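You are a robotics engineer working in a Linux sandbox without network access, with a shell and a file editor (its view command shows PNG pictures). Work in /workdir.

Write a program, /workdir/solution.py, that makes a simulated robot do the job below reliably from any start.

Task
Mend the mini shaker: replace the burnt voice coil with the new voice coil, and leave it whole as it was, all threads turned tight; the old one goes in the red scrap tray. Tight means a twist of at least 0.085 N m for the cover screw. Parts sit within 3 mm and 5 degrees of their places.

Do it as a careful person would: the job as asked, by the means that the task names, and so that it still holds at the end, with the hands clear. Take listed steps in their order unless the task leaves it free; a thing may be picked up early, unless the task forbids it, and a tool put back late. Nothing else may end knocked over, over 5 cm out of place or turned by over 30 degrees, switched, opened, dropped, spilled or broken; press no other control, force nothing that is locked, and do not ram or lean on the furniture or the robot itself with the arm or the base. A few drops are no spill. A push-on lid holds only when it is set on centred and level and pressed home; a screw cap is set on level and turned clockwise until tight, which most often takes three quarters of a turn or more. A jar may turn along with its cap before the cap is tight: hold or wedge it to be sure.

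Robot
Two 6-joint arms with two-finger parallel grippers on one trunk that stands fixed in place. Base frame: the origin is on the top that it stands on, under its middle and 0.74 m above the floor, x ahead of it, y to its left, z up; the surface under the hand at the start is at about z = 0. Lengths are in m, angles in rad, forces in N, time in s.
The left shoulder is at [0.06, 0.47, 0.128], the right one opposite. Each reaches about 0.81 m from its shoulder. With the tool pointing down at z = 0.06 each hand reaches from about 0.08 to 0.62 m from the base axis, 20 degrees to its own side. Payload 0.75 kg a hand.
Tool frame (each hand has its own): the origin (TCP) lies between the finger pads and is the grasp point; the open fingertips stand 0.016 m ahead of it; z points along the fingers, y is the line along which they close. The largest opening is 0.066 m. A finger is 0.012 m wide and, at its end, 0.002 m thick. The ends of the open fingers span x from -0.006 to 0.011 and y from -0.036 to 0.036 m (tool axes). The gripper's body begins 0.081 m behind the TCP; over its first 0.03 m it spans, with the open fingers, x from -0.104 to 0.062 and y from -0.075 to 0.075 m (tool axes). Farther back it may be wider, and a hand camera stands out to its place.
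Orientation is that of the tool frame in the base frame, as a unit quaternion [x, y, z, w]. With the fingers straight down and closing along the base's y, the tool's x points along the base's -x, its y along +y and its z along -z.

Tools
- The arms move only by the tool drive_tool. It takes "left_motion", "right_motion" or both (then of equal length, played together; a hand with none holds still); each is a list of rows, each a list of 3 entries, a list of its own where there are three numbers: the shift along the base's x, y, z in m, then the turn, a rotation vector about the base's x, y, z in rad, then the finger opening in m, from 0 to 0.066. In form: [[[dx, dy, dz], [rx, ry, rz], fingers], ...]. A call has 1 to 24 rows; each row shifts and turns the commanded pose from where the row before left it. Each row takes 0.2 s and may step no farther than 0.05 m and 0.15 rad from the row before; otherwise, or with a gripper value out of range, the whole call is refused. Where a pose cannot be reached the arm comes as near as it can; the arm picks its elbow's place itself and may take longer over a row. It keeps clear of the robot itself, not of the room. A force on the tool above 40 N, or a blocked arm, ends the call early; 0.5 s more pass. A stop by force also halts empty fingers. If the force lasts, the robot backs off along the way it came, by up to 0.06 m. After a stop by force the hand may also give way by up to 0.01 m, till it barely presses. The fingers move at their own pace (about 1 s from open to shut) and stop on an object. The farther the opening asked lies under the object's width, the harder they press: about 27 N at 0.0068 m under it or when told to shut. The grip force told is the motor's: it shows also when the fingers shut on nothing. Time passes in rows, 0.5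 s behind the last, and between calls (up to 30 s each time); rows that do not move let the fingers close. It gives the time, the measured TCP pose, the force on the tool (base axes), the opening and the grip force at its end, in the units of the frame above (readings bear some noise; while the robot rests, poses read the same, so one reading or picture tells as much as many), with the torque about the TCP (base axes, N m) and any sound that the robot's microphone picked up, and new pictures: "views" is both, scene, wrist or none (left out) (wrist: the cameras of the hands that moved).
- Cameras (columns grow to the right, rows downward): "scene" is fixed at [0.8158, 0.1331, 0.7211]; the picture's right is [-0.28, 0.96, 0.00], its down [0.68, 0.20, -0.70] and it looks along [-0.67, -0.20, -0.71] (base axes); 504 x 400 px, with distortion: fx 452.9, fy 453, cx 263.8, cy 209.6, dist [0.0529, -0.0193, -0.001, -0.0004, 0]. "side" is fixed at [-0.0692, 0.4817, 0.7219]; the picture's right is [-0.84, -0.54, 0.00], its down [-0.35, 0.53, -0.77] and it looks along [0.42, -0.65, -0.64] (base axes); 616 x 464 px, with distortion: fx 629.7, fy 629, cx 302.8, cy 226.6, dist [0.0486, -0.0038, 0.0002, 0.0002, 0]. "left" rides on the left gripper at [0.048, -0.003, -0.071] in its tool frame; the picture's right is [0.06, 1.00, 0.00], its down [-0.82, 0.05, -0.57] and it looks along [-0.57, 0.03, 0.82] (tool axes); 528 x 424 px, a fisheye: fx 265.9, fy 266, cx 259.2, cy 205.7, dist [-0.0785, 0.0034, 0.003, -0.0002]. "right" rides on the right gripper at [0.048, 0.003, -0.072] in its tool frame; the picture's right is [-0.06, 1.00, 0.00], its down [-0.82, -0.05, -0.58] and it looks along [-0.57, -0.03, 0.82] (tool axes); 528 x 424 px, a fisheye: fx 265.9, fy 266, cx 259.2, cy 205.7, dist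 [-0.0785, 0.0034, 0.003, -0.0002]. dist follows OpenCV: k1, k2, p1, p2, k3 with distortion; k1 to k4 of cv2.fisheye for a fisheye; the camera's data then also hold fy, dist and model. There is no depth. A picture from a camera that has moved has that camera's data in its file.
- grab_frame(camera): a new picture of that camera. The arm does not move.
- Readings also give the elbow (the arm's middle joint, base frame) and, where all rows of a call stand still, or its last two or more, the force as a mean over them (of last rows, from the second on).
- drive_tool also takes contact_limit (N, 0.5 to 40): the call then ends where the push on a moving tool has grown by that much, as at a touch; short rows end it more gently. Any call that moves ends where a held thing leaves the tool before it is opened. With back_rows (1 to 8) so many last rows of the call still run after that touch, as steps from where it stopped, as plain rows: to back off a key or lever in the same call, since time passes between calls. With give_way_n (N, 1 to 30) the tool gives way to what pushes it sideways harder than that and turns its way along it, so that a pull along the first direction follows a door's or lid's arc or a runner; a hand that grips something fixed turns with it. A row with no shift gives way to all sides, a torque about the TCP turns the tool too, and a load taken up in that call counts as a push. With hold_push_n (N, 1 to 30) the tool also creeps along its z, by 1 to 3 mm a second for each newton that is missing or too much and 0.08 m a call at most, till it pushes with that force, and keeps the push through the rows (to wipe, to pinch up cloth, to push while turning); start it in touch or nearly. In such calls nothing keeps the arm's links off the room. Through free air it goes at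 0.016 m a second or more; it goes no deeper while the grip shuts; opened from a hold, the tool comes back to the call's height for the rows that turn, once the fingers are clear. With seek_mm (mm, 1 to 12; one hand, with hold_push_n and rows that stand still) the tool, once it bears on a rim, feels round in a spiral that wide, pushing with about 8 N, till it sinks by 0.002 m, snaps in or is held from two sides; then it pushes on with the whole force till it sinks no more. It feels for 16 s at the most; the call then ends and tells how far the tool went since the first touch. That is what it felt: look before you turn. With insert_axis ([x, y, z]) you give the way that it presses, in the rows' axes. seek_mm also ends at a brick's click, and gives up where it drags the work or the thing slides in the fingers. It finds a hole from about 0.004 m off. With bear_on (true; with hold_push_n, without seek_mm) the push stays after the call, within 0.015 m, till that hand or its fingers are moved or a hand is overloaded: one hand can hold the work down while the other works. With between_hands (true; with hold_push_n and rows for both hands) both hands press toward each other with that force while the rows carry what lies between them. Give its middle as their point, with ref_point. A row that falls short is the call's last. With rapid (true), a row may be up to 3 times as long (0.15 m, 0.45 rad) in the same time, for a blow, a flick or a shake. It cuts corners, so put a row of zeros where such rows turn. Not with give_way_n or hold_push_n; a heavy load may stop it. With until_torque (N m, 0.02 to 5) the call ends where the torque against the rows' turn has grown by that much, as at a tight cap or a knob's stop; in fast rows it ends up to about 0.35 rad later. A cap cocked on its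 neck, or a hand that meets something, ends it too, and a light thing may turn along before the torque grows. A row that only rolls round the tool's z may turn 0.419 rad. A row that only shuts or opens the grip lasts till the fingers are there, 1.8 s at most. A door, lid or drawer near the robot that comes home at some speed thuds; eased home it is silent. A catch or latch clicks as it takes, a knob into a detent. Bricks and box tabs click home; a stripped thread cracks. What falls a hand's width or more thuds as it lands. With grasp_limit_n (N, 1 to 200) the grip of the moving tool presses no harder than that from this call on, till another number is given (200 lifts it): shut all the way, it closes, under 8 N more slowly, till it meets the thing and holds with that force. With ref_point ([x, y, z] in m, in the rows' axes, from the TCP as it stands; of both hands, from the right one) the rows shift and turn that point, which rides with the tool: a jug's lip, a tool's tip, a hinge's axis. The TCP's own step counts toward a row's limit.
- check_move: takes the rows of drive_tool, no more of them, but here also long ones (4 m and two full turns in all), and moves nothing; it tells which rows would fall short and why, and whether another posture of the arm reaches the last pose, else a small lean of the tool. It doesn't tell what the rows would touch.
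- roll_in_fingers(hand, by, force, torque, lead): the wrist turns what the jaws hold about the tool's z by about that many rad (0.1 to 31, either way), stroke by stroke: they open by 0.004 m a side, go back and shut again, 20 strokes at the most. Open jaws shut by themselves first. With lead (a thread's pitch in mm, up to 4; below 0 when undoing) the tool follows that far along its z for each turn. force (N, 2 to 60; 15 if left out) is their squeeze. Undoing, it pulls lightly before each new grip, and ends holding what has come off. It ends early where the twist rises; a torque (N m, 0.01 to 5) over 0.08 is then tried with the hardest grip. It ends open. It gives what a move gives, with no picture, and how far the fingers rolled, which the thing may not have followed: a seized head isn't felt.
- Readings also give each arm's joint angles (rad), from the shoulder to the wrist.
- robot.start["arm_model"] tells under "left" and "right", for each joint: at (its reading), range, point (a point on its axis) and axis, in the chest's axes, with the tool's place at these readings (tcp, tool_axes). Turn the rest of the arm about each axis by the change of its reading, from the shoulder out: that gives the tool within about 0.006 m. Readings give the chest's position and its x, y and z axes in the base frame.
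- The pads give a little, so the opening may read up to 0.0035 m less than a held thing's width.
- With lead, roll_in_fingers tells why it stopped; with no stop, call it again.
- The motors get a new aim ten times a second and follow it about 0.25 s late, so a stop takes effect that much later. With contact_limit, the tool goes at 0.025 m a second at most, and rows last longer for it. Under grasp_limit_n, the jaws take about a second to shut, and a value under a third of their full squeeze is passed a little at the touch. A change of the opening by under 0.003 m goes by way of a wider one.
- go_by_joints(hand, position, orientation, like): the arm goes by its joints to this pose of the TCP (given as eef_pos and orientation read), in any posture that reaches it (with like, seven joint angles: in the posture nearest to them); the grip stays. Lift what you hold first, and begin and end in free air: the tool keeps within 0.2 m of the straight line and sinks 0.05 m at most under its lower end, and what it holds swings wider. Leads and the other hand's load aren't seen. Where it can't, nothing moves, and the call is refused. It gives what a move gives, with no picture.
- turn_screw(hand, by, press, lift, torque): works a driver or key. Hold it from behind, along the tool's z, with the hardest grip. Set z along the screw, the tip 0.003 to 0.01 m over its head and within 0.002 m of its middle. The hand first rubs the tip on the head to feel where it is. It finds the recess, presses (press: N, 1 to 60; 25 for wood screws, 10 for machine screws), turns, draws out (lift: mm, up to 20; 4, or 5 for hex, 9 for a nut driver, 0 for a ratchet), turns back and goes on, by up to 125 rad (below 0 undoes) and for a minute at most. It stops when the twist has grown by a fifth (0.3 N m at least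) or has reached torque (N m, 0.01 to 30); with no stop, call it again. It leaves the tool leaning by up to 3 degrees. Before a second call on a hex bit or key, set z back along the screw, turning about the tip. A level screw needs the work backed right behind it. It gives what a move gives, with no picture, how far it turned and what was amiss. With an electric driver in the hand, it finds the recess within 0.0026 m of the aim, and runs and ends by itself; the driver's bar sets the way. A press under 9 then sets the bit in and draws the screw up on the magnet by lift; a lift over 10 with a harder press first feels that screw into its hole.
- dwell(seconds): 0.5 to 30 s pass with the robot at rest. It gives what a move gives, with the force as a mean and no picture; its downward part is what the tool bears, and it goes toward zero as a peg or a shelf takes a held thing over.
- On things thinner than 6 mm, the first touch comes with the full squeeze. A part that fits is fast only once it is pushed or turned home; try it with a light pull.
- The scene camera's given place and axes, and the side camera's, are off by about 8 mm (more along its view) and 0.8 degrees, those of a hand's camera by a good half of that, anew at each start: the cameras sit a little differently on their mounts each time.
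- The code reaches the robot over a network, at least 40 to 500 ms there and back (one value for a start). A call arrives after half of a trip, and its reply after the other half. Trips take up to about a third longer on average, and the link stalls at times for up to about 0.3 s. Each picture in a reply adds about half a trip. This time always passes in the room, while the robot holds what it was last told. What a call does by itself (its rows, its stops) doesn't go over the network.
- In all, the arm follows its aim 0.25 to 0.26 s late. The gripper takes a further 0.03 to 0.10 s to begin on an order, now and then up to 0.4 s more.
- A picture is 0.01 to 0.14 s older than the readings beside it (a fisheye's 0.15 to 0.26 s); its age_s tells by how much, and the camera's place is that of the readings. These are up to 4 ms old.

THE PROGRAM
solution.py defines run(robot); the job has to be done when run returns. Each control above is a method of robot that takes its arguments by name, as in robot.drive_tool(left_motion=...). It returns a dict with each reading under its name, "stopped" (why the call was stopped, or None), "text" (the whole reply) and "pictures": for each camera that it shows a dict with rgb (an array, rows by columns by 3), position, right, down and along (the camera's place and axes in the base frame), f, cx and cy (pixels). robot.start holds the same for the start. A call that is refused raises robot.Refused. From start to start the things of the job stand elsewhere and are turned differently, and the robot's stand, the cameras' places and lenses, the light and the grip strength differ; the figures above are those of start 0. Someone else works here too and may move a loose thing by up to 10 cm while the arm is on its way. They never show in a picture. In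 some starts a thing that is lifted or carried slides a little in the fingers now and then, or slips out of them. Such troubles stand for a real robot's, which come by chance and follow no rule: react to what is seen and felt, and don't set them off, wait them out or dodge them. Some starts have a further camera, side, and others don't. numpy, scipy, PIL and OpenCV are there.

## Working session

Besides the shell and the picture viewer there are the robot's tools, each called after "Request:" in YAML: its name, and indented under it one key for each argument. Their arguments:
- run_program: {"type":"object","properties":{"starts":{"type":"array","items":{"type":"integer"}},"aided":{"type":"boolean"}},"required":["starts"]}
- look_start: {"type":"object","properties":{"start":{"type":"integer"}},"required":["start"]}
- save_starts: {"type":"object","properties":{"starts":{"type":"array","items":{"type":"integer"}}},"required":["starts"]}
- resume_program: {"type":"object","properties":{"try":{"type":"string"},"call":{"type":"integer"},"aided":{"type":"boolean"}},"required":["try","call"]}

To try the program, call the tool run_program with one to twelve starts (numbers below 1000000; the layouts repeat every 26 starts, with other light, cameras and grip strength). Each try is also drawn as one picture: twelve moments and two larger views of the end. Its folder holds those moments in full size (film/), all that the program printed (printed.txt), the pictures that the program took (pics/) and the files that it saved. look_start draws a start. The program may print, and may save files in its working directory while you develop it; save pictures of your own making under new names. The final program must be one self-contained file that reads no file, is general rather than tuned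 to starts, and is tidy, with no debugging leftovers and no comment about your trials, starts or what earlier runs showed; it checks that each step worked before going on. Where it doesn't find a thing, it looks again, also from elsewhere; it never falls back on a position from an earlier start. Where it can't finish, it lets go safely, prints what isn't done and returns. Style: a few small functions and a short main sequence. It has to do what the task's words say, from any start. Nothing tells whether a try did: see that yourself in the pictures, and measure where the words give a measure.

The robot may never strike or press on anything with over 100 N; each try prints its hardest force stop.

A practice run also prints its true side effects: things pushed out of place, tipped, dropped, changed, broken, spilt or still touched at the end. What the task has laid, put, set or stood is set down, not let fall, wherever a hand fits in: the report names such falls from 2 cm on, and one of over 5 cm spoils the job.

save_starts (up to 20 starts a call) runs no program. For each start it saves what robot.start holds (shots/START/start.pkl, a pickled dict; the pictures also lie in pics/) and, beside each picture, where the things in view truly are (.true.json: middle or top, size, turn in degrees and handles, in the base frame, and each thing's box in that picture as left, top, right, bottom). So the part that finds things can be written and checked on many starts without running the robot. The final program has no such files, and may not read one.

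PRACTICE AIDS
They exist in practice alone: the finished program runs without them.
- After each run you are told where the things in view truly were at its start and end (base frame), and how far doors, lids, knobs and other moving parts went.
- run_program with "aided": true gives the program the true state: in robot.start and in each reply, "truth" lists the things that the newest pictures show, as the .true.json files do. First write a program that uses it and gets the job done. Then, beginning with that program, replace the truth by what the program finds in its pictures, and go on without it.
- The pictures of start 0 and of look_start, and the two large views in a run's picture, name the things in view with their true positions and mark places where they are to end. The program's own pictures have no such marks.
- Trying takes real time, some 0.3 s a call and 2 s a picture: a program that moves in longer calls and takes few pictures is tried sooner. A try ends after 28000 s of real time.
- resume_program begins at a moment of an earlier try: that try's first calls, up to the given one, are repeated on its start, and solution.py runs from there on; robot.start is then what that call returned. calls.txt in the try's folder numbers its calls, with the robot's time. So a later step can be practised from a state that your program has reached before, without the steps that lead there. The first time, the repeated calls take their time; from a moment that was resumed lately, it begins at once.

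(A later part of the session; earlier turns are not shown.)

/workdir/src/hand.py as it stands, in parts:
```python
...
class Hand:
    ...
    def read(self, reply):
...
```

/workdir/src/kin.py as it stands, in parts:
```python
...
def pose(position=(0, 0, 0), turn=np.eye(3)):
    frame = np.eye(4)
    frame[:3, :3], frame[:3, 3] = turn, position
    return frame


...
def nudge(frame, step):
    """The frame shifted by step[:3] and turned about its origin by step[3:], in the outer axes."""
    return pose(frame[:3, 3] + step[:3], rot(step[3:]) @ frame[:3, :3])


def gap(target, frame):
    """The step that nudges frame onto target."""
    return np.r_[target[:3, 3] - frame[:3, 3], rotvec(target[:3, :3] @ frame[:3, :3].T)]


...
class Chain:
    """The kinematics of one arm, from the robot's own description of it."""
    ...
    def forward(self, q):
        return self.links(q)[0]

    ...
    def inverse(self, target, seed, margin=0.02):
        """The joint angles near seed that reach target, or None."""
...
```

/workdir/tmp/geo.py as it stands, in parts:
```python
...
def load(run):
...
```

View /workdir/tmp/m.png

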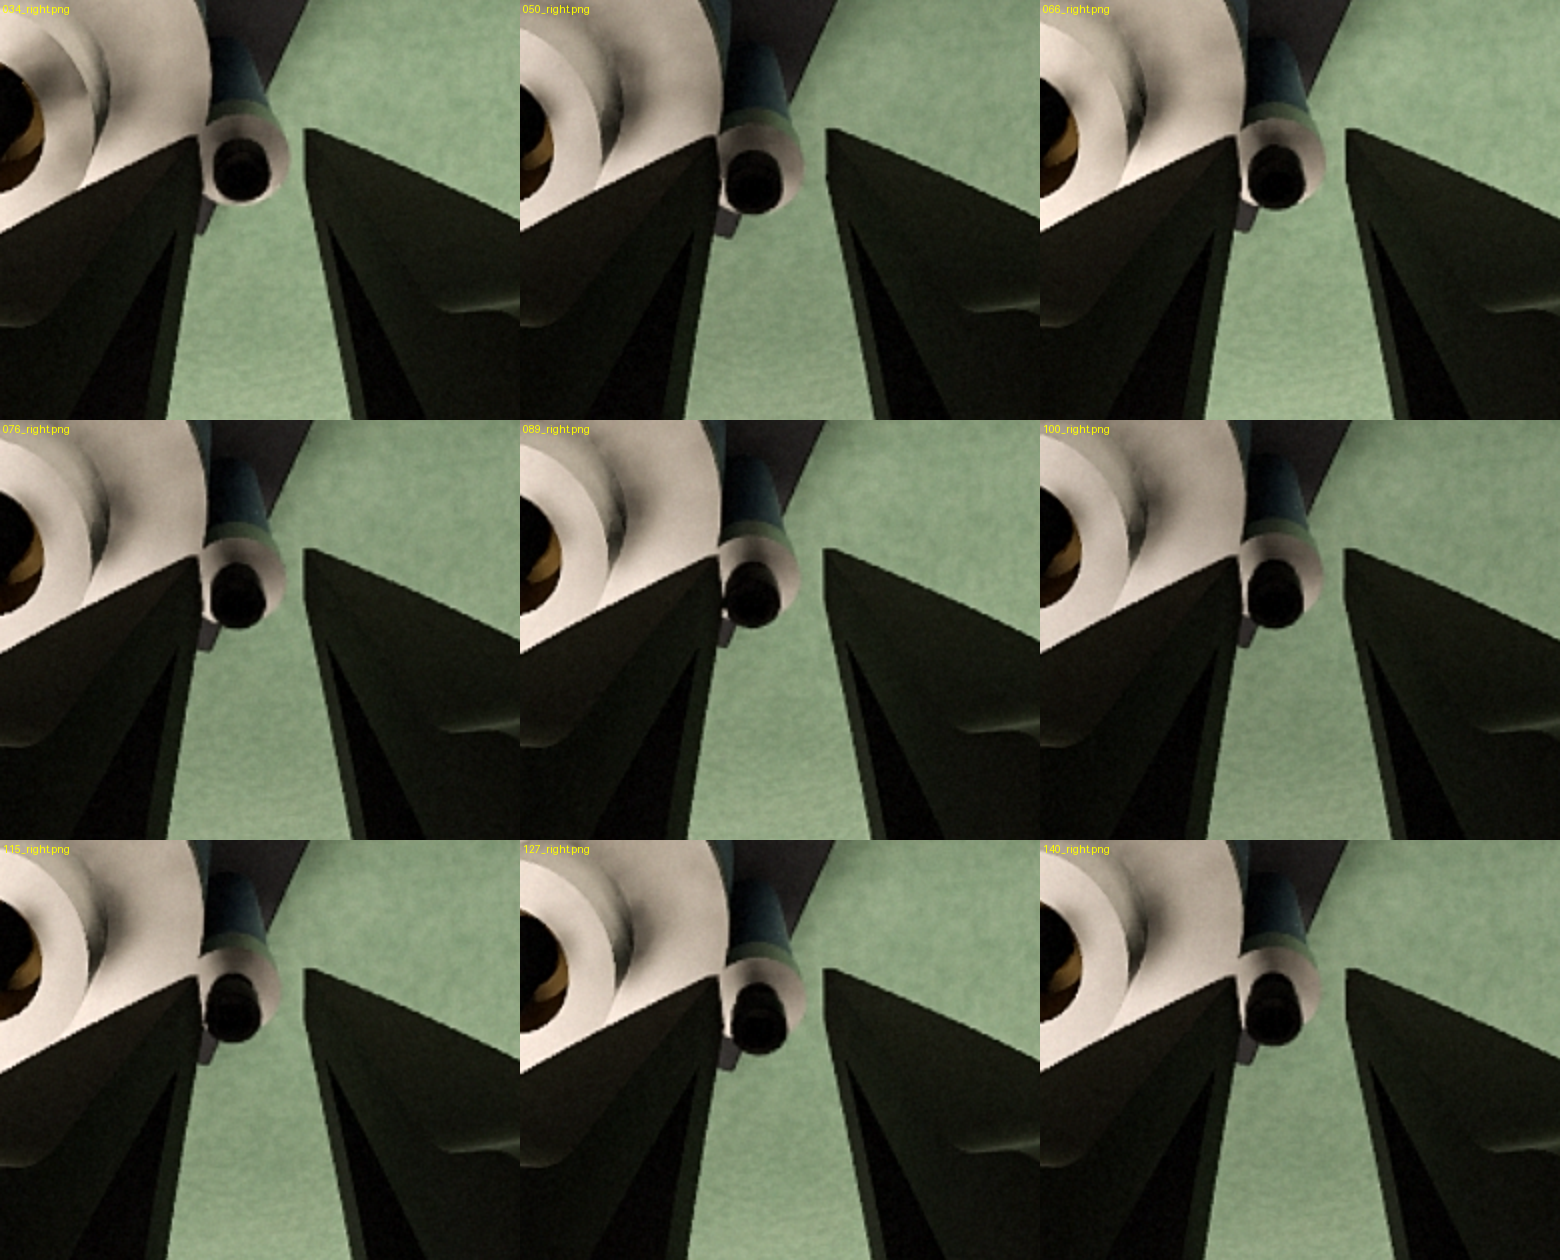

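```bash
cd /workdir && cat > tmp/dr.py <<'EOF'
import pickle,sys
exec(open('src/kin.py').read())
np.set_printoptions(precision=2, suppress=True, linewidth=200)
L=pickle.load(open(sys.argv[1]+'/log.pkl','rb')); side=sys.argv[2]
st=L[0]['reply']; ch=Chain(st,side)
P=lambda r: pose(r[side+'_eef_pos'],Rotation.from_quat(r[side+'_orientation']).as_matrix())
C=P(st); print(C, gap(ch.forward(np.array(st[side+'_joint angles'])[ch.used]),C)*1e3)
for e in L[1:]:
    if e['name']=='drive_tool' and side+'_motion' in e['args']:
        for r in e['args'][side+'_motion']: C=nudge(C,np.r_[r[0],r[1]])
        r=e['reply']; q=np.array(r[side+'_joint angles'])[ch.used]
        qc=ch.inverse(C,q,-1)
        print(e['n'],len(e['args'][side+'_motion']),r['stopped'],'cmd-meas',gap(C,P(r))*1e3,'dq',(qc-q)*1e3 if qc is not None else None, 'q7 %.2f'%q[5], 'fk', gap(ch.forward(q),P(r))*1e3)
        if r['stopped']: C=P(r)
EOF
python3 tmp/dr.py runs/010_start4 right | head -70
```

```text
[[-1.   -0.   -0.01  0.36]
 [-0.    1.   -0.01 -0.22]
 [ 0.01 -0.01 -1.    0.23]
 [ 0.    0.    0.    1.  ]] [ 0.31 -0.32  0.38  0.61 -0.36  0.03]
2 13 None cmd-meas [  0.3    1.79   0.65  -0.22 -13.52   3.01] dq [  7.97   1.83  -4.52 -14.44  -2.77   7.42] q7 -0.01 fk [-0.14  0.05  0.13  2.84  1.48  0.18]
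3 1 None cmd-meas [ -0.07   0.14   3.98   5.2  -16.98   1.98] dq [  7.02  -9.57   2.35 -14.49  -4.68   7.47] q7 -0.01 fk [0.01 0.03 0.62 2.84 1.49 0.2 ]
6 5 None cmd-meas [ -0.82  -0.26   3.13   4.26 -18.49   5.18] dq [  8.97 -12.67   5.92 -13.4   -6.03   7.46] q7 0.07 fk [ 0.22 -0.35 -0.22 -1.1  -1.07 -0.43]
8 22 None cmd-meas [-0.54  0.29 -3.74  7.35 15.41  2.51] dq [ -5.61   4.54   4.46  18.49 -11.86 -16.92] q7 2.08 fk [ 0.27 -0.93 -0.52 -2.63  1.09 -2.51]
9 4 None cmd-meas [ 0.16 -0.07  3.19 25.92  9.07  1.62] dq [-10.11 -15.22   8.13  22.82 -12.41 -21.49] q7 2.07 fk [ 0.36 -0.28 -0.25 -0.18  0.56 -1.94]
10 4 None cmd-meas [ 0.36 -0.13 -3.62 11.12 14.67  1.81] dq [-10.96   3.34   7.96  19.07 -15.12 -19.91] q7 2.06 fk [-0.37  0.01 -0.   -0.03  1.13 -0.45]
11 4 None cmd-meas [ 0.76  1.49  3.43 25.7   2.62  6.32] dq [ -8.98 -12.13   2.68  18.39 -13.07 -20.81] q7 2.06 fk [-0.25 -0.09 -0.44 -1.07 -0.66  0.72]
12 4 None cmd-meas [ 1.17  3.24 -0.65 20.08  5.04  6.49] dq [ -6.92   2.56  -0.25  17.1  -15.74 -19.14] q7 2.06 fk [ 0.07  0.39  0.32  1.57 -2.05  0.02]
13 4 None cmd-meas [ 0.11  1.31  3.15 24.71  3.15 10.22] dq [ -7.22 -11.29   5.63  18.09 -13.84 -22.  ] q7 2.06 fk [ 0.04  0.08  0.45  0.83 -1.49  1.51]
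14 4 None cmd-meas [ 1.06  3.28 -0.59 19.86  7.19  4.98] dq [ -7.4    4.43  -4.12  18.73 -12.52 -17.37] q7 2.06 fk [-0.2  -0.06  0.04  1.59 -1.79  1.57]
15 4 None cmd-meas [-0.08  0.93  3.41 24.25  2.89  7.09] dq [ -7.63 -13.3    5.59  17.63 -13.32 -20.04] q7 2.06 fk [-0.35 -0.14 -0.08 -0.94 -0.66  0.61]
17 5 None cmd-meas [ 0.6   0.66 -3.72 10.75  9.83 -1.1 ] dq [ -6.7    5.     6.77  15.67 -15.45 -12.76] q7 2.06 fk [ 0.57  0.02  0.16  0.91 -0.99 -1.3 ]
18 4 None cmd-meas [-0.19  1.95  3.27 22.7   2.12  6.47] dq [ -5.37 -11.26   3.14  15.36 -13.71 -15.31] q7 2.07 fk [-0.55 -0.14 -0.17 -2.4   0.84  2.09]
19 4 None cmd-meas [ 0.58  3.8  -0.77 17.29  8.17  3.14] dq [ -4.74   6.26  -5.62  17.48 -11.82 -16.61] q7 2.06 fk [-0.18 -0.18  0.18  0.48 -0.25 -2.07]
20 4 None cmd-meas [-0.7   2.11  3.56 26.74  4.54  8.27] dq [ -4.76 -12.41   3.24  19.55 -14.15 -19.16] q7 2.07 fk [-0.24 -0.55 -0.25 -1.4   0.62  1.12]
21 4 None cmd-meas [ 1.55  4.61 -0.89 21.49  5.39  3.66] dq [ -6.78   6.16  -5.19  17.46 -16.18 -16.56] q7 2.06 fk [-0.23  0.39  0.11  1.09 -1.05  0.37]
22 4 None cmd-meas [ 0.6   0.98  2.73 25.56  0.68  6.27] dq [ -8.74 -14.24   7.27  15.72 -17.12 -19.15] q7 2.07 fk [-0.54  0.   -0.73 -1.51  0.22  1.44]
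23 4 None cmd-meas [-0.14  0.11 -4.11  8.23 13.72  8.11] dq [ -8.04   5.05   6.59  19.82 -14.45 -25.5 ] q7 2.07 fk [ 0.11 -0.47 -0.22 -1.98 -0.83 -1.7 ]
24 1 None cmd-meas [ 0.62  2.42  1.68 23.75  7.09  7.52] dq [ -7.07  -6.3    1.26  19.96 -14.58 -21.58] q7 2.07 fk [ 0.11 -0.27 -0.32 -1.22  0.98  0.55]
25 10 None cmd-meas [  0.82   1.32   0.88  28.72 -26.18  13.06] dq [  5.56 -19.91  23.36 -12.57 -42.82   1.3 ] q7 -1.91 fk [ 0.04 -0.47 -0.61 -0.75  1.67  0.22]
26 1 None cmd-meas [  0.79   1.64   1.56  18.7  -18.58   3.26] dq [  4.09 -12.07  11.83  -9.31 -25.19   4.91] q7 -1.90 fk [-0.04 -0.01  0.05 -0.3   0.42 -2.08]
27 1 None cmd-meas [  1.73   3.25  -1.16  19.82 -21.11  -0.4 ] dq [  5.4   -5.1   11.51 -11.66 -33.75  13.31] q7 -1.90 fk [ 0.26  0.07  0.08 -0.81  1.04 -0.93]
29 10 None cmd-meas [ 12.73  -2.95   3.54  29.54 -14.83 -31.92] dq [-32.47 -12.33   4.43  -0.42 -22.9    0.54] q7 2.07 fk [ 0.2   0.24  0.11  2.29 -0.53 -0.78]
30 5 None cmd-meas [ 0.86  1.25  2.97 25.58  7.56 -0.86] dq [-10.29  -9.73   0.67  22.29  -9.77 -16.85] q7 2.05 fk [-0.06 -0.42 -0.53 -0.11 -0.33  1.25]
31 4 None cmd-meas [ 2.12  2.81 -0.99 16.3   7.81 -1.35] dq [ -8.57   5.97  -5.49  18.14 -10.77 -15.78] q7 2.06 fk [ 0.27 -0.25 -0.14 -0.26 -1.3  -1.46]
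32 4 None cmd-meas [-0.76  0.11  2.62 24.37  5.66  8.16] dq [ -6.77 -15.38  11.58  21.45 -14.85 -23.55] q7 2.07 fk [ 0.54 -0.21 -0.01 -0.44 -1.79 -0.59]
33 4 None cmd-meas [-0.76  0.14 -5.18  7.24 14.61  1.9 ] dq [ -5.84   6.13   9.39  18.35 -16.81 -16.05] q7 2.05 fk [ 0.2  -0.38 -0.17 -1.68  0.64 -1.26]
34 3 None cmd-meas [ 1.06  2.57  0.55 25.15  3.72  6.86] dq [ -6.81  -3.86   3.55  18.06 -20.89 -20.82] q7 2.06 fk [ 0.1  -0.41  0.04 -0.56  0.12 -0.5 ]
35 4 None cmd-meas [ 1.3   3.89  5.55 33.71  0.11  6.56] dq [ -4.72 -11.7   -3.01  17.48 -14.9  -18.49] q7 2.06 fk [ 0.34 -0.42  0.11  1.08  1.4  -0.81]
36 4 None cmd-meas [ 0.74  2.9  -1.85 13.21 11.28  5.  ] dq [ -7.65   7.43  -3.94  20.21  -9.66 -20.66] q7 2.06 fk [-0.08  0.15  0.03 -0.34 -1.55  0.  ]
37 1 None cmd-meas [ 0.42  1.4   0.94 19.81  7.58  1.37] dq [ -6.71  -4.05   2.03  18.26 -11.66 -15.74] q7 2.06 fk [ 0.18 -0.43  0.    0.36  0.02 -0.59]
38 10 None cmd-meas [ -0.78   1.6    0.34  18.05 -20.69  16.05] dq [  8.66 -12.63  18.67 -10.96 -30.62   0.57] q7 -1.92 fk [ 0.24  0.17  0.37  1.15 -0.76  1.31]
39 1 None cmd-meas [  0.57   0.96   0.94  13.09 -15.41   1.38] dq [  4.9   -9.02  10.84 -10.27 -20.05   9.58] q7 -1.91 fk [ 0.25 -0.01  0.27  0.76  1.34  0.19]
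40 1 None cmd-meas [  1.08   4.1   -0.57  18.47 -21.75   3.17] dq [  7.92  -2.99   7.63 -13.87 -29.94  12.9 ] q7 -1.91 fk [-0.14  0.31  0.21  1.    1.17 -0.3 ]
42 10 None cmd-meas [  1.98   0.4    1.63  21.2   -1.35 -12.79] dq [ -9.24  -9.87   6.16  11.07 -16.62  -0.61] q7 2.07 fk [-0.06 -0.21 -0.37 -1.65 -0.58 -0.74]
43 4 None cmd-meas [ 0.46  0.95  2.68 26.6   7.39  2.76] dq [ -9.65 -10.66   5.97  22.5  -13.08 -20.11] q7 2.05 fk [ 0.31 -0.01  0.32  1.8  -1.29  0.91]
44 4 None cmd-meas [ 1.5   3.67 -0.93 16.7   7.76  4.59] dq [ -6.64   6.43  -7.19  18.49 -12.07 -18.83] q7 2.06 fk [-0.04 -0.51 -0.38 -2.06 -0.34 -0.41]
45 4 None cmd-meas [ 0.06  2.76  5.18 31.46  3.95  7.1 ] dq [ -5.81 -12.51  -0.43  21.89 -10.88 -20.9 ] q7 2.06 fk [ 0.24 -0.3   0.24  1.96 -1.11  0.2 ]
46 4 None cmd-meas [-1.65  0.15 -4.62  9.11 16.35  8.22] dq [ -5.02   4.79   8.54  20.61 -14.49 -21.58] q7 2.06 fk [ 0.02 -0.6  -0.33 -0.52  0.46 -0.22]
47 4 None cmd-meas [ 1.96  3.49  6.42 38.05 -1.61  0.78] dq [ -8.29 -14.15  -3.58  18.11 -16.37 -17.75] q7 2.05 fk [-0.33 -0.64 -0.11  1.1   1.23 -2.12]
48 4 None cmd-meas [ 2.07  2.56 -2.08 14.24  6.89 -0.04] dq [ -7.95   7.09  -1.6   14.09 -14.61 -14.37] q7 2.05 fk [ 0.08  0.17  0.23  0.5   0.33 -1.24]
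49 3 None cmd-meas [ 0.38  1.44  0.93 19.2   7.12  7.79] dq [ -7.    -4.38   1.46  18.14 -12.55 -20.46] q7 2.06 fk [-0.17 -0.64 -0.31 -1.55  0.7   1.24]
50 1 None cmd-meas [ 0.86  1.58  1.04 20.71  6.51  1.87] dq [ -7.73  -4.74   2.28  18.13 -12.55 -15.46] q7 2.05 fk [ 0.2  -0.14 -0.11  0.1  -0.22  1.06]
51 10 None cmd-meas [  0.26   1.28   0.34  24.66 -22.59  13.99] dq [  4.62 -16.78  21.13  -8.63 -38.07  -3.54] q7 -1.92 fk [-0.09 -0.27 -0.5  -1.01 -0.19 -0.22]
52 1 None cmd-meas [  0.29   0.95   0.73  13.76 -22.8    4.42] dq [  6.26 -10.91  13.19 -14.9  -23.1   11.02] q7 -1.92 fk [-0.32  0.16 -0.06  1.23 -0.93  1.38]
53 1 None cmd-meas [  0.48   3.67  -0.65  23.22 -21.72   2.26] dq [  6.52  -7.36  10.68  -9.67 -33.85   9.12] q7 -1.91 fk [-0.51 -0.13 -0.54 -0.3   0.24 -2.02]
55 10 None cmd-meas [  0.38   1.07   2.75  25.52   0.28 -10.28] dq [ -6.46 -12.8    7.01  13.19 -17.73  -1.  ] q7 2.06 fk [-0.41 -0.34 -0.1  -1.06  0.93 -0.66]
56 4 None cmd-meas [-0.01  0.36  3.68 24.65  6.11  4.28] dq [ -8.49 -14.75   7.27  18.32 -13.26 -21.51] q7 2.06 fk [-0.31 -0.25  0.07 -0.66  2.25 -1.85]
57 3 None cmd-meas [ 0.65  2.07  0.76 20.59  8.31  1.4 ] dq [ -7.45  -3.26   1.3   18.06 -12.12 -16.92] q7 2.05 fk [-0.02  0.15 -0.11  0.92  1.26 -1.18]
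58 1 None cmd-meas [ 0.57  1.77  0.8  20.58  8.31  1.45] dq [ -7.39  -1.7   -0.26  18.06 -10.12 -16.92] q7 2.05 fk [-0.12 -0.2   0.12  2.67  0.3  -1.09]
59 10 None cmd-meas [ -0.13   1.47   0.2   24.94 -21.22  11.88] dq [  5.24 -16.17  21.74  -7.34 -38.38  -2.35] q7 -1.93 fk [ 0.01 -0.18 -0.23 -0.6  -0.27 -1.23]
60 1 None cmd-meas [  0.73   1.32   0.61  13.7  -16.87  -0.66] dq [  5.28  -7.89  10.08 -10.38 -20.92  13.1 ] q7 -1.92 fk [ 0.31 -0.03  0.19  0.81  0.48  1.29]
61 1 None cmd-meas [  0.63   4.05  -1.39  19.75 -21.74   4.86] dq [  8.37  -4.35   9.6  -11.77 -33.61  12.19] q7 -1.91 fk [-0.19 -0.13 -0.47 -1.18  1.03  0.9 ]
63 10 None cmd-meas [-0.37  1.55  3.61 29.    2.76 -1.86] dq [ -6.85 -14.49   6.79  17.61 -13.93 -12.44] q7 2.08 fk [-0.27  0.42  0.09  2.72 -1.52 -1.36]
64 4 None cmd-meas [ 0.69  0.65  3.07 30.56  4.45  1.03] dq [-10.37 -16.05   9.83  21.54 -19.4  -17.88] q7 2.06 fk [ 0.1  -0.25 -0.33 -0.72  0.25  1.3 ]
65 3 None cmd-meas [ 0.58  0.8   0.16 18.94  9.16  6.54] dq [ -9.28  -4.6    3.89  19.89 -12.51 -21.55] q7 2.06 fk [-0.04 -0.3  -0.47 -0.56  0.22  1.74]
66 3 None cmd-meas [ 0.65  0.33  0.34 18.43 10.56  0.65] dq [ -9.44  -4.72   3.59  18.56  -9.99 -16.34] q7 2.05 fk [-0.02 -0.27 -0.4   1.04  1.47  0.77]
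67 3 None cmd-meas [ 1.52  1.31  0.39 22.11  5.12 -1.21] dq [ -9.41  -2.7    3.71  17.2  -16.84 -15.17] q7 2.06 fk [ 0.05 -0.29  0.43  1.14 -0.74 -0.8 ]
68 3 None cmd-meas [ 1.55  1.44  0.77 20.95  4.01  3.04] dq [ -9.31  -3.6    4.19  15.8  -17.02 -17.12] q7 2.06 fk [-0.08  0.03  0.56  0.28 -0.3   0.82]
69 1 None cmd-meas [ 1.53  1.08  0.65 18.85  5.16  2.62] dq [ -9.7   -3.51   3.49  15.79 -15.02 -17.12] q7 2.06 fk [-0.15 -0.09  0.29 -0.6   0.19  0.87]
70 10 None cmd-meas [  1.13   1.08  -0.15  17.86 -23.46  13.91] dq [  4.28 -13.51  18.66 -13.69 -34.04  -1.62] q7 -1.92 fk [-0.12  0.14 -0.44 -1.34  0.8   0.29]
71 1 None cmd-meas [  1.76   0.93   0.3    9.33 -23.12  -4.37] dq [  4.96  -6.54   7.91 -16.   -20.1   17.95] q7 -1.92 fk [ 0.05 -0.29 -0.24 -1.16 -0.84  0.8 ]
72 1 None cmd-meas [  0.98   4.02  -0.89  21.78 -25.34   1.63] dq [  9.33  -6.18   9.76 -14.32 -35.46  15.07] q7 -1.92 fk [-0.18 -0.44 -0.6  -0.96  1.69 -1.27]
74 10 None cmd-meas [-0.22  1.12  3.11 27.87 -1.18 -7.61] dq [ -5.23 -15.64   9.75  13.25 -18.52  -0.62] q7 2.06 fk [-0.28  0.01 -0.1   0.45 -0.02  1.04]
75 4 None cmd-meas [ 0.03  0.6   3.34 25.21  6.   -0.53] dq [ -8.35 -13.25   7.5   18.37 -12.5  -13.77] q7 2.05 fk [-0.07  0.21  0.38  1.63  0.82  0.89]
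76 3 None cmd-meas [-0.11  2.02  0.64 17.53 11.33  2.56] dq [ -5.29  -1.76  -0.43  18.98  -9.54 -16.7 ] q7 2.05 fk [ 0.06 -0.41 -0.12 -0.62  2.52 -1.52]
```

```bash
cd /workdir && sed -e 's/^C=P(st);/C=P(st); C=pose(C[:3,3]+[0,0,float(sys.argv[3])],rot([0,np.pi,0]));/' tmp/dr.py > tmp/dr2.py && python3 tmp/dr2.py runs/010_start4 right 0 | cut -c1-140 | sed -n '5,50p'; python3 - <<'EOF'
import pickle
for s in range(0,26,2):
    st=pickle.load(open(f'/workdir/shots/{s}/start.pkl','rb'))
    print(s, st['left_eef_pos'],st['left_orientation'],st['right_eef_pos'],st['right_orientation'])
EOF
```

```text
2 13 None cmd-meas [ 0.3   1.79  0.65 14.59 -8.69 -1.15] dq [  2.37  -4.88   5.22  -2.29 -15.76   3.88] q7 -0.01 fk [-0.14  0.05  0.13  2.84
3 1 None cmd-meas [ -0.07   0.14   3.98  20.02 -12.14  -2.14] dq [  1.38 -16.27  12.05  -2.3  -17.64   3.9 ] q7 -0.01 fk [0.01 0.03 0.62 2.8
6 5 None cmd-meas [ -0.82  -0.26   3.13  19.41 -13.73   2.36] dq [  2.85 -19.37  14.45  -1.25 -19.1    1.6 ] q7 0.07 fk [ 0.22 -0.35 -0.22 -
8 22 None cmd-meas [-0.54  0.29 -3.74  5.92 -0.24 -1.1 ] dq [  1.82   1.09   9.99   2.59 -19.19   0.89] q7 2.08 fk [ 0.27 -0.93 -0.52 -2.63 
9 4 None cmd-meas [ 0.16 -0.07  3.19 24.5  -6.39 -2.74] dq [ -2.51 -18.75  13.67   6.33 -20.    -2.85] q7 2.07 fk [ 0.36 -0.28 -0.25 -0.18  
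10 4 None cmd-meas [ 0.36 -0.13 -3.62  9.64 -0.86 -2.3 ] dq [ -3.45  -0.23  13.5    2.84 -22.76  -1.45] q7 2.06 fk [-0.37  0.01 -0.   -0.03 
11 4 None cmd-meas [  0.76   1.49   3.43  24.23 -12.82   1.91] dq [ -1.38 -15.68   8.23   1.86 -20.7   -2.09] q7 2.06 fk [-0.25 -0.09 -0.44 
12 4 None cmd-meas [  1.17   3.24  -0.65  18.63 -10.45   2.27] dq [  0.53  -0.99   5.37   0.73 -23.44  -0.66] q7 2.06 fk [ 0.07  0.39  0.32 
13 4 None cmd-meas [  0.11   1.31   3.15  23.29 -12.3    5.84] dq [  0.39 -14.83  11.19   1.55 -21.45  -3.26] q7 2.06 fk [ 0.04  0.08  0.45 
14 4 None cmd-meas [ 1.06  3.28 -0.59 18.47 -8.32  0.79] dq [  0.06   0.86   1.52   2.37 -20.25   1.11] q7 2.06 fk [-0.2  -0.06  0.04  1.59 
15 4 None cmd-meas [ -0.08   0.93   3.41  22.79 -12.56   2.73] dq [ -0.02 -16.84  11.11   1.13 -20.89  -1.37] q7 2.06 fk [-0.35 -0.14 -0.08 
17 5 None cmd-meas [ 0.6   0.66 -3.72  9.27 -5.73 -5.09] dq [  0.77   1.5   12.3   -0.72 -23.11   6.12] q7 2.06 fk [ 0.57  0.02  0.16  0.91 
18 4 None cmd-meas [ -0.19   1.95   3.27  21.16 -13.35   2.17] dq [  2.21 -14.69   8.61  -1.37 -21.24   3.88] q7 2.07 fk [-0.55 -0.14 -0.17 
19 4 None cmd-meas [ 0.58  3.8  -0.77 15.8  -7.35 -0.96] dq [  2.7    2.8   -0.08   0.94 -19.45   2.32] q7 2.06 fk [-0.18 -0.18  0.18  0.48 
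20 4 None cmd-meas [ -0.7    2.11   3.56  25.23 -10.95   4.06] dq [  2.81 -15.89   8.72   2.94 -21.73  -0.11] q7 2.07 fk [-0.24 -0.55 -0.25 
21 4 None cmd-meas [  1.55   4.61  -0.89  20.01 -10.13  -0.44] dq [  0.66   2.67   0.36   0.94 -23.87   2.35] q7 2.06 fk [-0.23  0.39  0.11 
22 4 None cmd-meas [  0.6    0.98   2.73  24.04 -14.79   1.98] dq [ -1.17 -17.71  12.76  -0.98 -24.72   0.01] q7 2.07 fk [-0.54  0.   -0.73 
23 4 None cmd-meas [-0.14  0.11 -4.11  6.69 -1.81  4.08] dq [ -0.57   1.56  12.13   3.37 -22.11  -6.52] q7 2.07 fk [ 0.11 -0.47 -0.22 -1.98 
24 1 None cmd-meas [ 0.62  2.42  1.68 22.26 -8.42  3.38] dq [  0.43  -9.78   6.81   3.36 -22.25  -2.51] q7 2.07 fk [ 0.11 -0.27 -0.32 -1.22 
25 10 None cmd-meas [  0.82   1.32   0.88  18.48 -14.84   7.91] dq [  3.06 -11.22  10.67  -6.4  -24.39  -0.13] q7 -1.91 fk [ 0.04 -0.47 -0.6
26 1 None cmd-meas [ 0.79  1.64  1.56  8.44 -7.46 -2.29] dq [ 1.55 -3.24 -0.9  -3.15 -6.98  3.68] q7 -1.90 fk [-0.04 -0.01  0.05 -0.3   0.42
27 1 None cmd-meas [  1.73   3.25  -1.16   9.5  -10.23  -6.34] dq [  2.85   3.81  -1.27  -5.49 -15.68  12.21] q7 -1.90 fk [ 0.26  0.07  0.08
29 10 None cmd-meas [ 12.73  -2.95   3.54  28.33 -30.63 -34.91] dq [-25.18 -15.7   10.02 -16.1  -30.1   17.87] q7 2.07 fk [ 0.2   0.24  0.11
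30 5 None cmd-meas [ 0.86  1.25  2.97 24.2  -7.89 -5.24] dq [ -2.73 -13.33   6.24   5.67 -17.64   2.29] q7 2.05 fk [-0.06 -0.42 -0.53 -0.11 
31 4 None cmd-meas [ 2.12  2.81 -0.99 14.69 -7.67 -5.54] dq [ -1.13   2.46  -0.     1.65 -18.47   3.11] q7 2.06 fk [ 0.27 -0.25 -0.14 -0.26 
32 4 None cmd-meas [-0.76  0.11  2.62 22.77 -9.79  3.85] dq [  0.81 -18.89  17.04   4.81 -22.5   -4.45] q7 2.07 fk [ 0.54 -0.21 -0.01 -0.44 
33 4 None cmd-meas [-0.76  0.14 -5.18  5.76 -0.92 -2.2 ] dq [  1.65   2.56  14.91   1.95 -24.59   2.92] q7 2.05 fk [ 0.2  -0.38 -0.17 -1.68 
34 3 None cmd-meas [  1.06   2.57   0.55  23.57 -11.75   2.6 ] dq [  0.72  -7.37   9.04   1.41 -28.61  -1.64] q7 2.06 fk [ 0.1  -0.41  0.04 
35 4 None cmd-meas [  1.3    3.89   5.55  32.27 -15.32   2.09] dq [  2.82 -15.23   2.57   0.65 -22.7    0.81] q7 2.06 fk [ 0.34 -0.42  0.11 
36 4 None cmd-meas [ 0.74  2.9  -1.85 11.72 -4.22  0.81] dq [ -0.19   3.91   1.61   3.68 -17.41  -1.66] q7 2.06 fk [-0.08  0.15  0.03 -0.34 
37 1 None cmd-meas [ 0.42  1.4   0.94 18.33 -7.92 -2.84] dq [  0.8   -7.57   7.56   1.69 -19.38   3.33] q7 2.06 fk [ 0.18 -0.43  0.    0.36 
38 10 None cmd-meas [-0.78  1.6   0.34  7.82 -9.23 11.14] dq [  6.17  -3.97   6.02  -4.85 -12.12  -0.87] q7 -1.92 fk [ 0.24  0.17  0.37  1.1
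39 1 None cmd-meas [ 0.57  0.96  0.94  2.93 -4.02 -3.81] dq [ 2.33 -0.31 -1.82 -4.   -1.73  8.11] q7 -1.91 fk [ 0.25 -0.01  0.27  0.76  1.34
40 1 None cmd-meas [  1.08   4.1   -0.57   8.29 -10.49  -2.27] dq [  5.34   5.75  -5.06  -7.54 -11.73  11.45] q7 -1.91 fk [-0.14  0.31  0.21
42 10 None cmd-meas [  1.98   0.4    1.63  19.69 -17.   -16.37] dq [ -1.82 -13.23  11.62  -5.07 -23.88  17.58] q7 2.07 fk [-0.06 -0.21 -0.37
43 4 None cmd-meas [ 0.46  0.95  2.68 25.08 -8.08 -1.52] dq [ -2.09 -14.24  11.49   5.97 -20.86  -1.11] q7 2.05 fk [ 0.31 -0.01  0.32  1.8  
44 4 None cmd-meas [ 1.5   3.67 -0.93 15.16 -7.73  0.39] dq [  0.81   2.88  -1.65   2.01 -19.86   0.07] q7 2.06 fk [-0.04 -0.51 -0.38 -2.06 
45 4 None cmd-meas [  0.06   2.76   5.18  29.98 -11.48   2.65] dq [  1.72 -16.05   5.13   5.19 -18.65  -1.83] q7 2.06 fk [ 0.24 -0.3   0.24 
46 4 None cmd-meas [-1.65  0.15 -4.62  7.55  0.81  4.23] dq [  2.47   1.22  14.03   4.31 -22.23  -2.76] q7 2.06 fk [ 0.02 -0.6  -0.33 -0.52 
47 4 None cmd-meas [  1.96   3.49   6.42  36.65 -17.06  -3.62] dq [ -0.76 -17.71   1.98   1.4  -24.18   1.36] q7 2.05 fk [-0.33 -0.64 -0.11 
48 4 None cmd-meas [ 2.07  2.56 -2.08 12.7  -8.59 -4.26] dq [ -0.49   3.56   3.95  -2.45 -22.36   4.61] q7 2.05 fk [ 0.08  0.17  0.23  0.5  
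49 3 None cmd-meas [ 0.38  1.44  0.93 17.63 -8.35  3.53] dq [  0.5   -7.92   6.99   1.59 -20.3   -1.45] q7 2.06 fk [-0.17 -0.64 -0.31 -1.55 
50 1 None cmd-meas [ 0.86  1.58  1.04 19.2  -8.98 -2.36] dq [ -0.22  -8.28   7.8    1.59 -20.29   3.54] q7 2.05 fk [ 0.2  -0.14 -0.11  0.1  
51 10 None cmd-meas [  0.26   1.28   0.34  14.42 -11.14   9.09] dq [  2.15  -8.08   8.47  -2.63 -19.58  -4.85] q7 -1.92 fk [-0.09 -0.27 -0.5
52 1 None cmd-meas [  0.29   0.95   0.73   3.55 -11.46  -0.78] dq [ 3.7  -2.13  0.53 -8.76 -4.84  9.74] q7 -1.92 fk [-0.32  0.16 -0.06  1.23
53 1 None cmd-meas [  0.48   3.67  -0.65  12.96 -10.55  -3.22] dq [  3.97   1.49  -2.02  -3.58 -15.67   7.97] q7 -1.91 fk [-0.51 -0.13 -0.54
0 [0.3407, 0.0886, 0.2296] [0.003, 1.0, 0.007, -0.005] [0.3163, -0.1556, 0.2309] [-0.002, 1.0, -0.006, -0.005]
2 [0.332, 0.1178, 0.2307] [0.003, 1.0, 0.007, -0.005] [0.3163, -0.1567, 0.231] [-0.003, 1.0, -0.005, -0.004]
4 [0.3471, 0.0605, 0.2293] [0.003, 1.0, 0.007, -0.006] [0.3567, -0.2166, 0.2307] [-0.002, 1.0, -0.006, -0.005]
6 [0.3964, 0.469, 0.2474] [0.001, 1.0, 0.0, -0.006] [0.3119, -0.2783, 0.252] [-0.001, 1.0, -0.004, -0.004]
8 [0.3441, 0.0764, 0.2296] [0.003, 1.0, 0.006, -0.005] [0.4081, -0.31, 0.2311] [0.001, 1.0, -0.003, -0.007]
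10 [0.3509, 0.0358, 0.232] [0.003, 1.0, 0.003, -0.002] [0.3392, -0.3181, 0.2824] [-0.001, 1.0, -0.002, -0.005]
12 [0.3554, 0.2193, 0.2309] [0.002, 1.0, 0.005, -0.005] [0.329, -0.1279, 0.2307] [-0.001, 1.0, -0.006, -0.004]
14 [0.3454, 0.2945, 0.2321] [0.001, 1.0, 0.003, -0.006] [0.2875, -0.0253, 0.2297] [-0.002, 1.0, -0.007, -0.004]
16 [0.3147, 0.3397, 0.2924] [0.001, 1.0, 0.003, -0.006] [0.2872, -0.0284, 0.2294] [-0.002, 1.0, -0.008, -0.004]
18 [0.3464, 0.0633, 0.2297] [0.004, 1.0, 0.006, -0.005] [0.3497, -0.2719, 0.2811] [0.0, 1.0, -0.003, -0.004]
20 [0.3146, 0.1604, 0.2767] [0.002, 1.0, 0.006, -0.005] [0.332, -0.1181, 0.2303] [-0.002, 1.0, -0.005, -0.005]
22 [0.352, 0.2241, 0.2309] [0.002, 1.0, 0.005, -0.006] [0.3398, -0.0932, 0.2302] [-0.002, 1.0, -0.006, -0.005]
24 [0.3464, 0.3093, 0.2843] [0.001, 1.0, 0.004, -0.005] [0.3514, -0.0365, 0.2287] [-0.001, 1.0, -0.006, -0.004]
```

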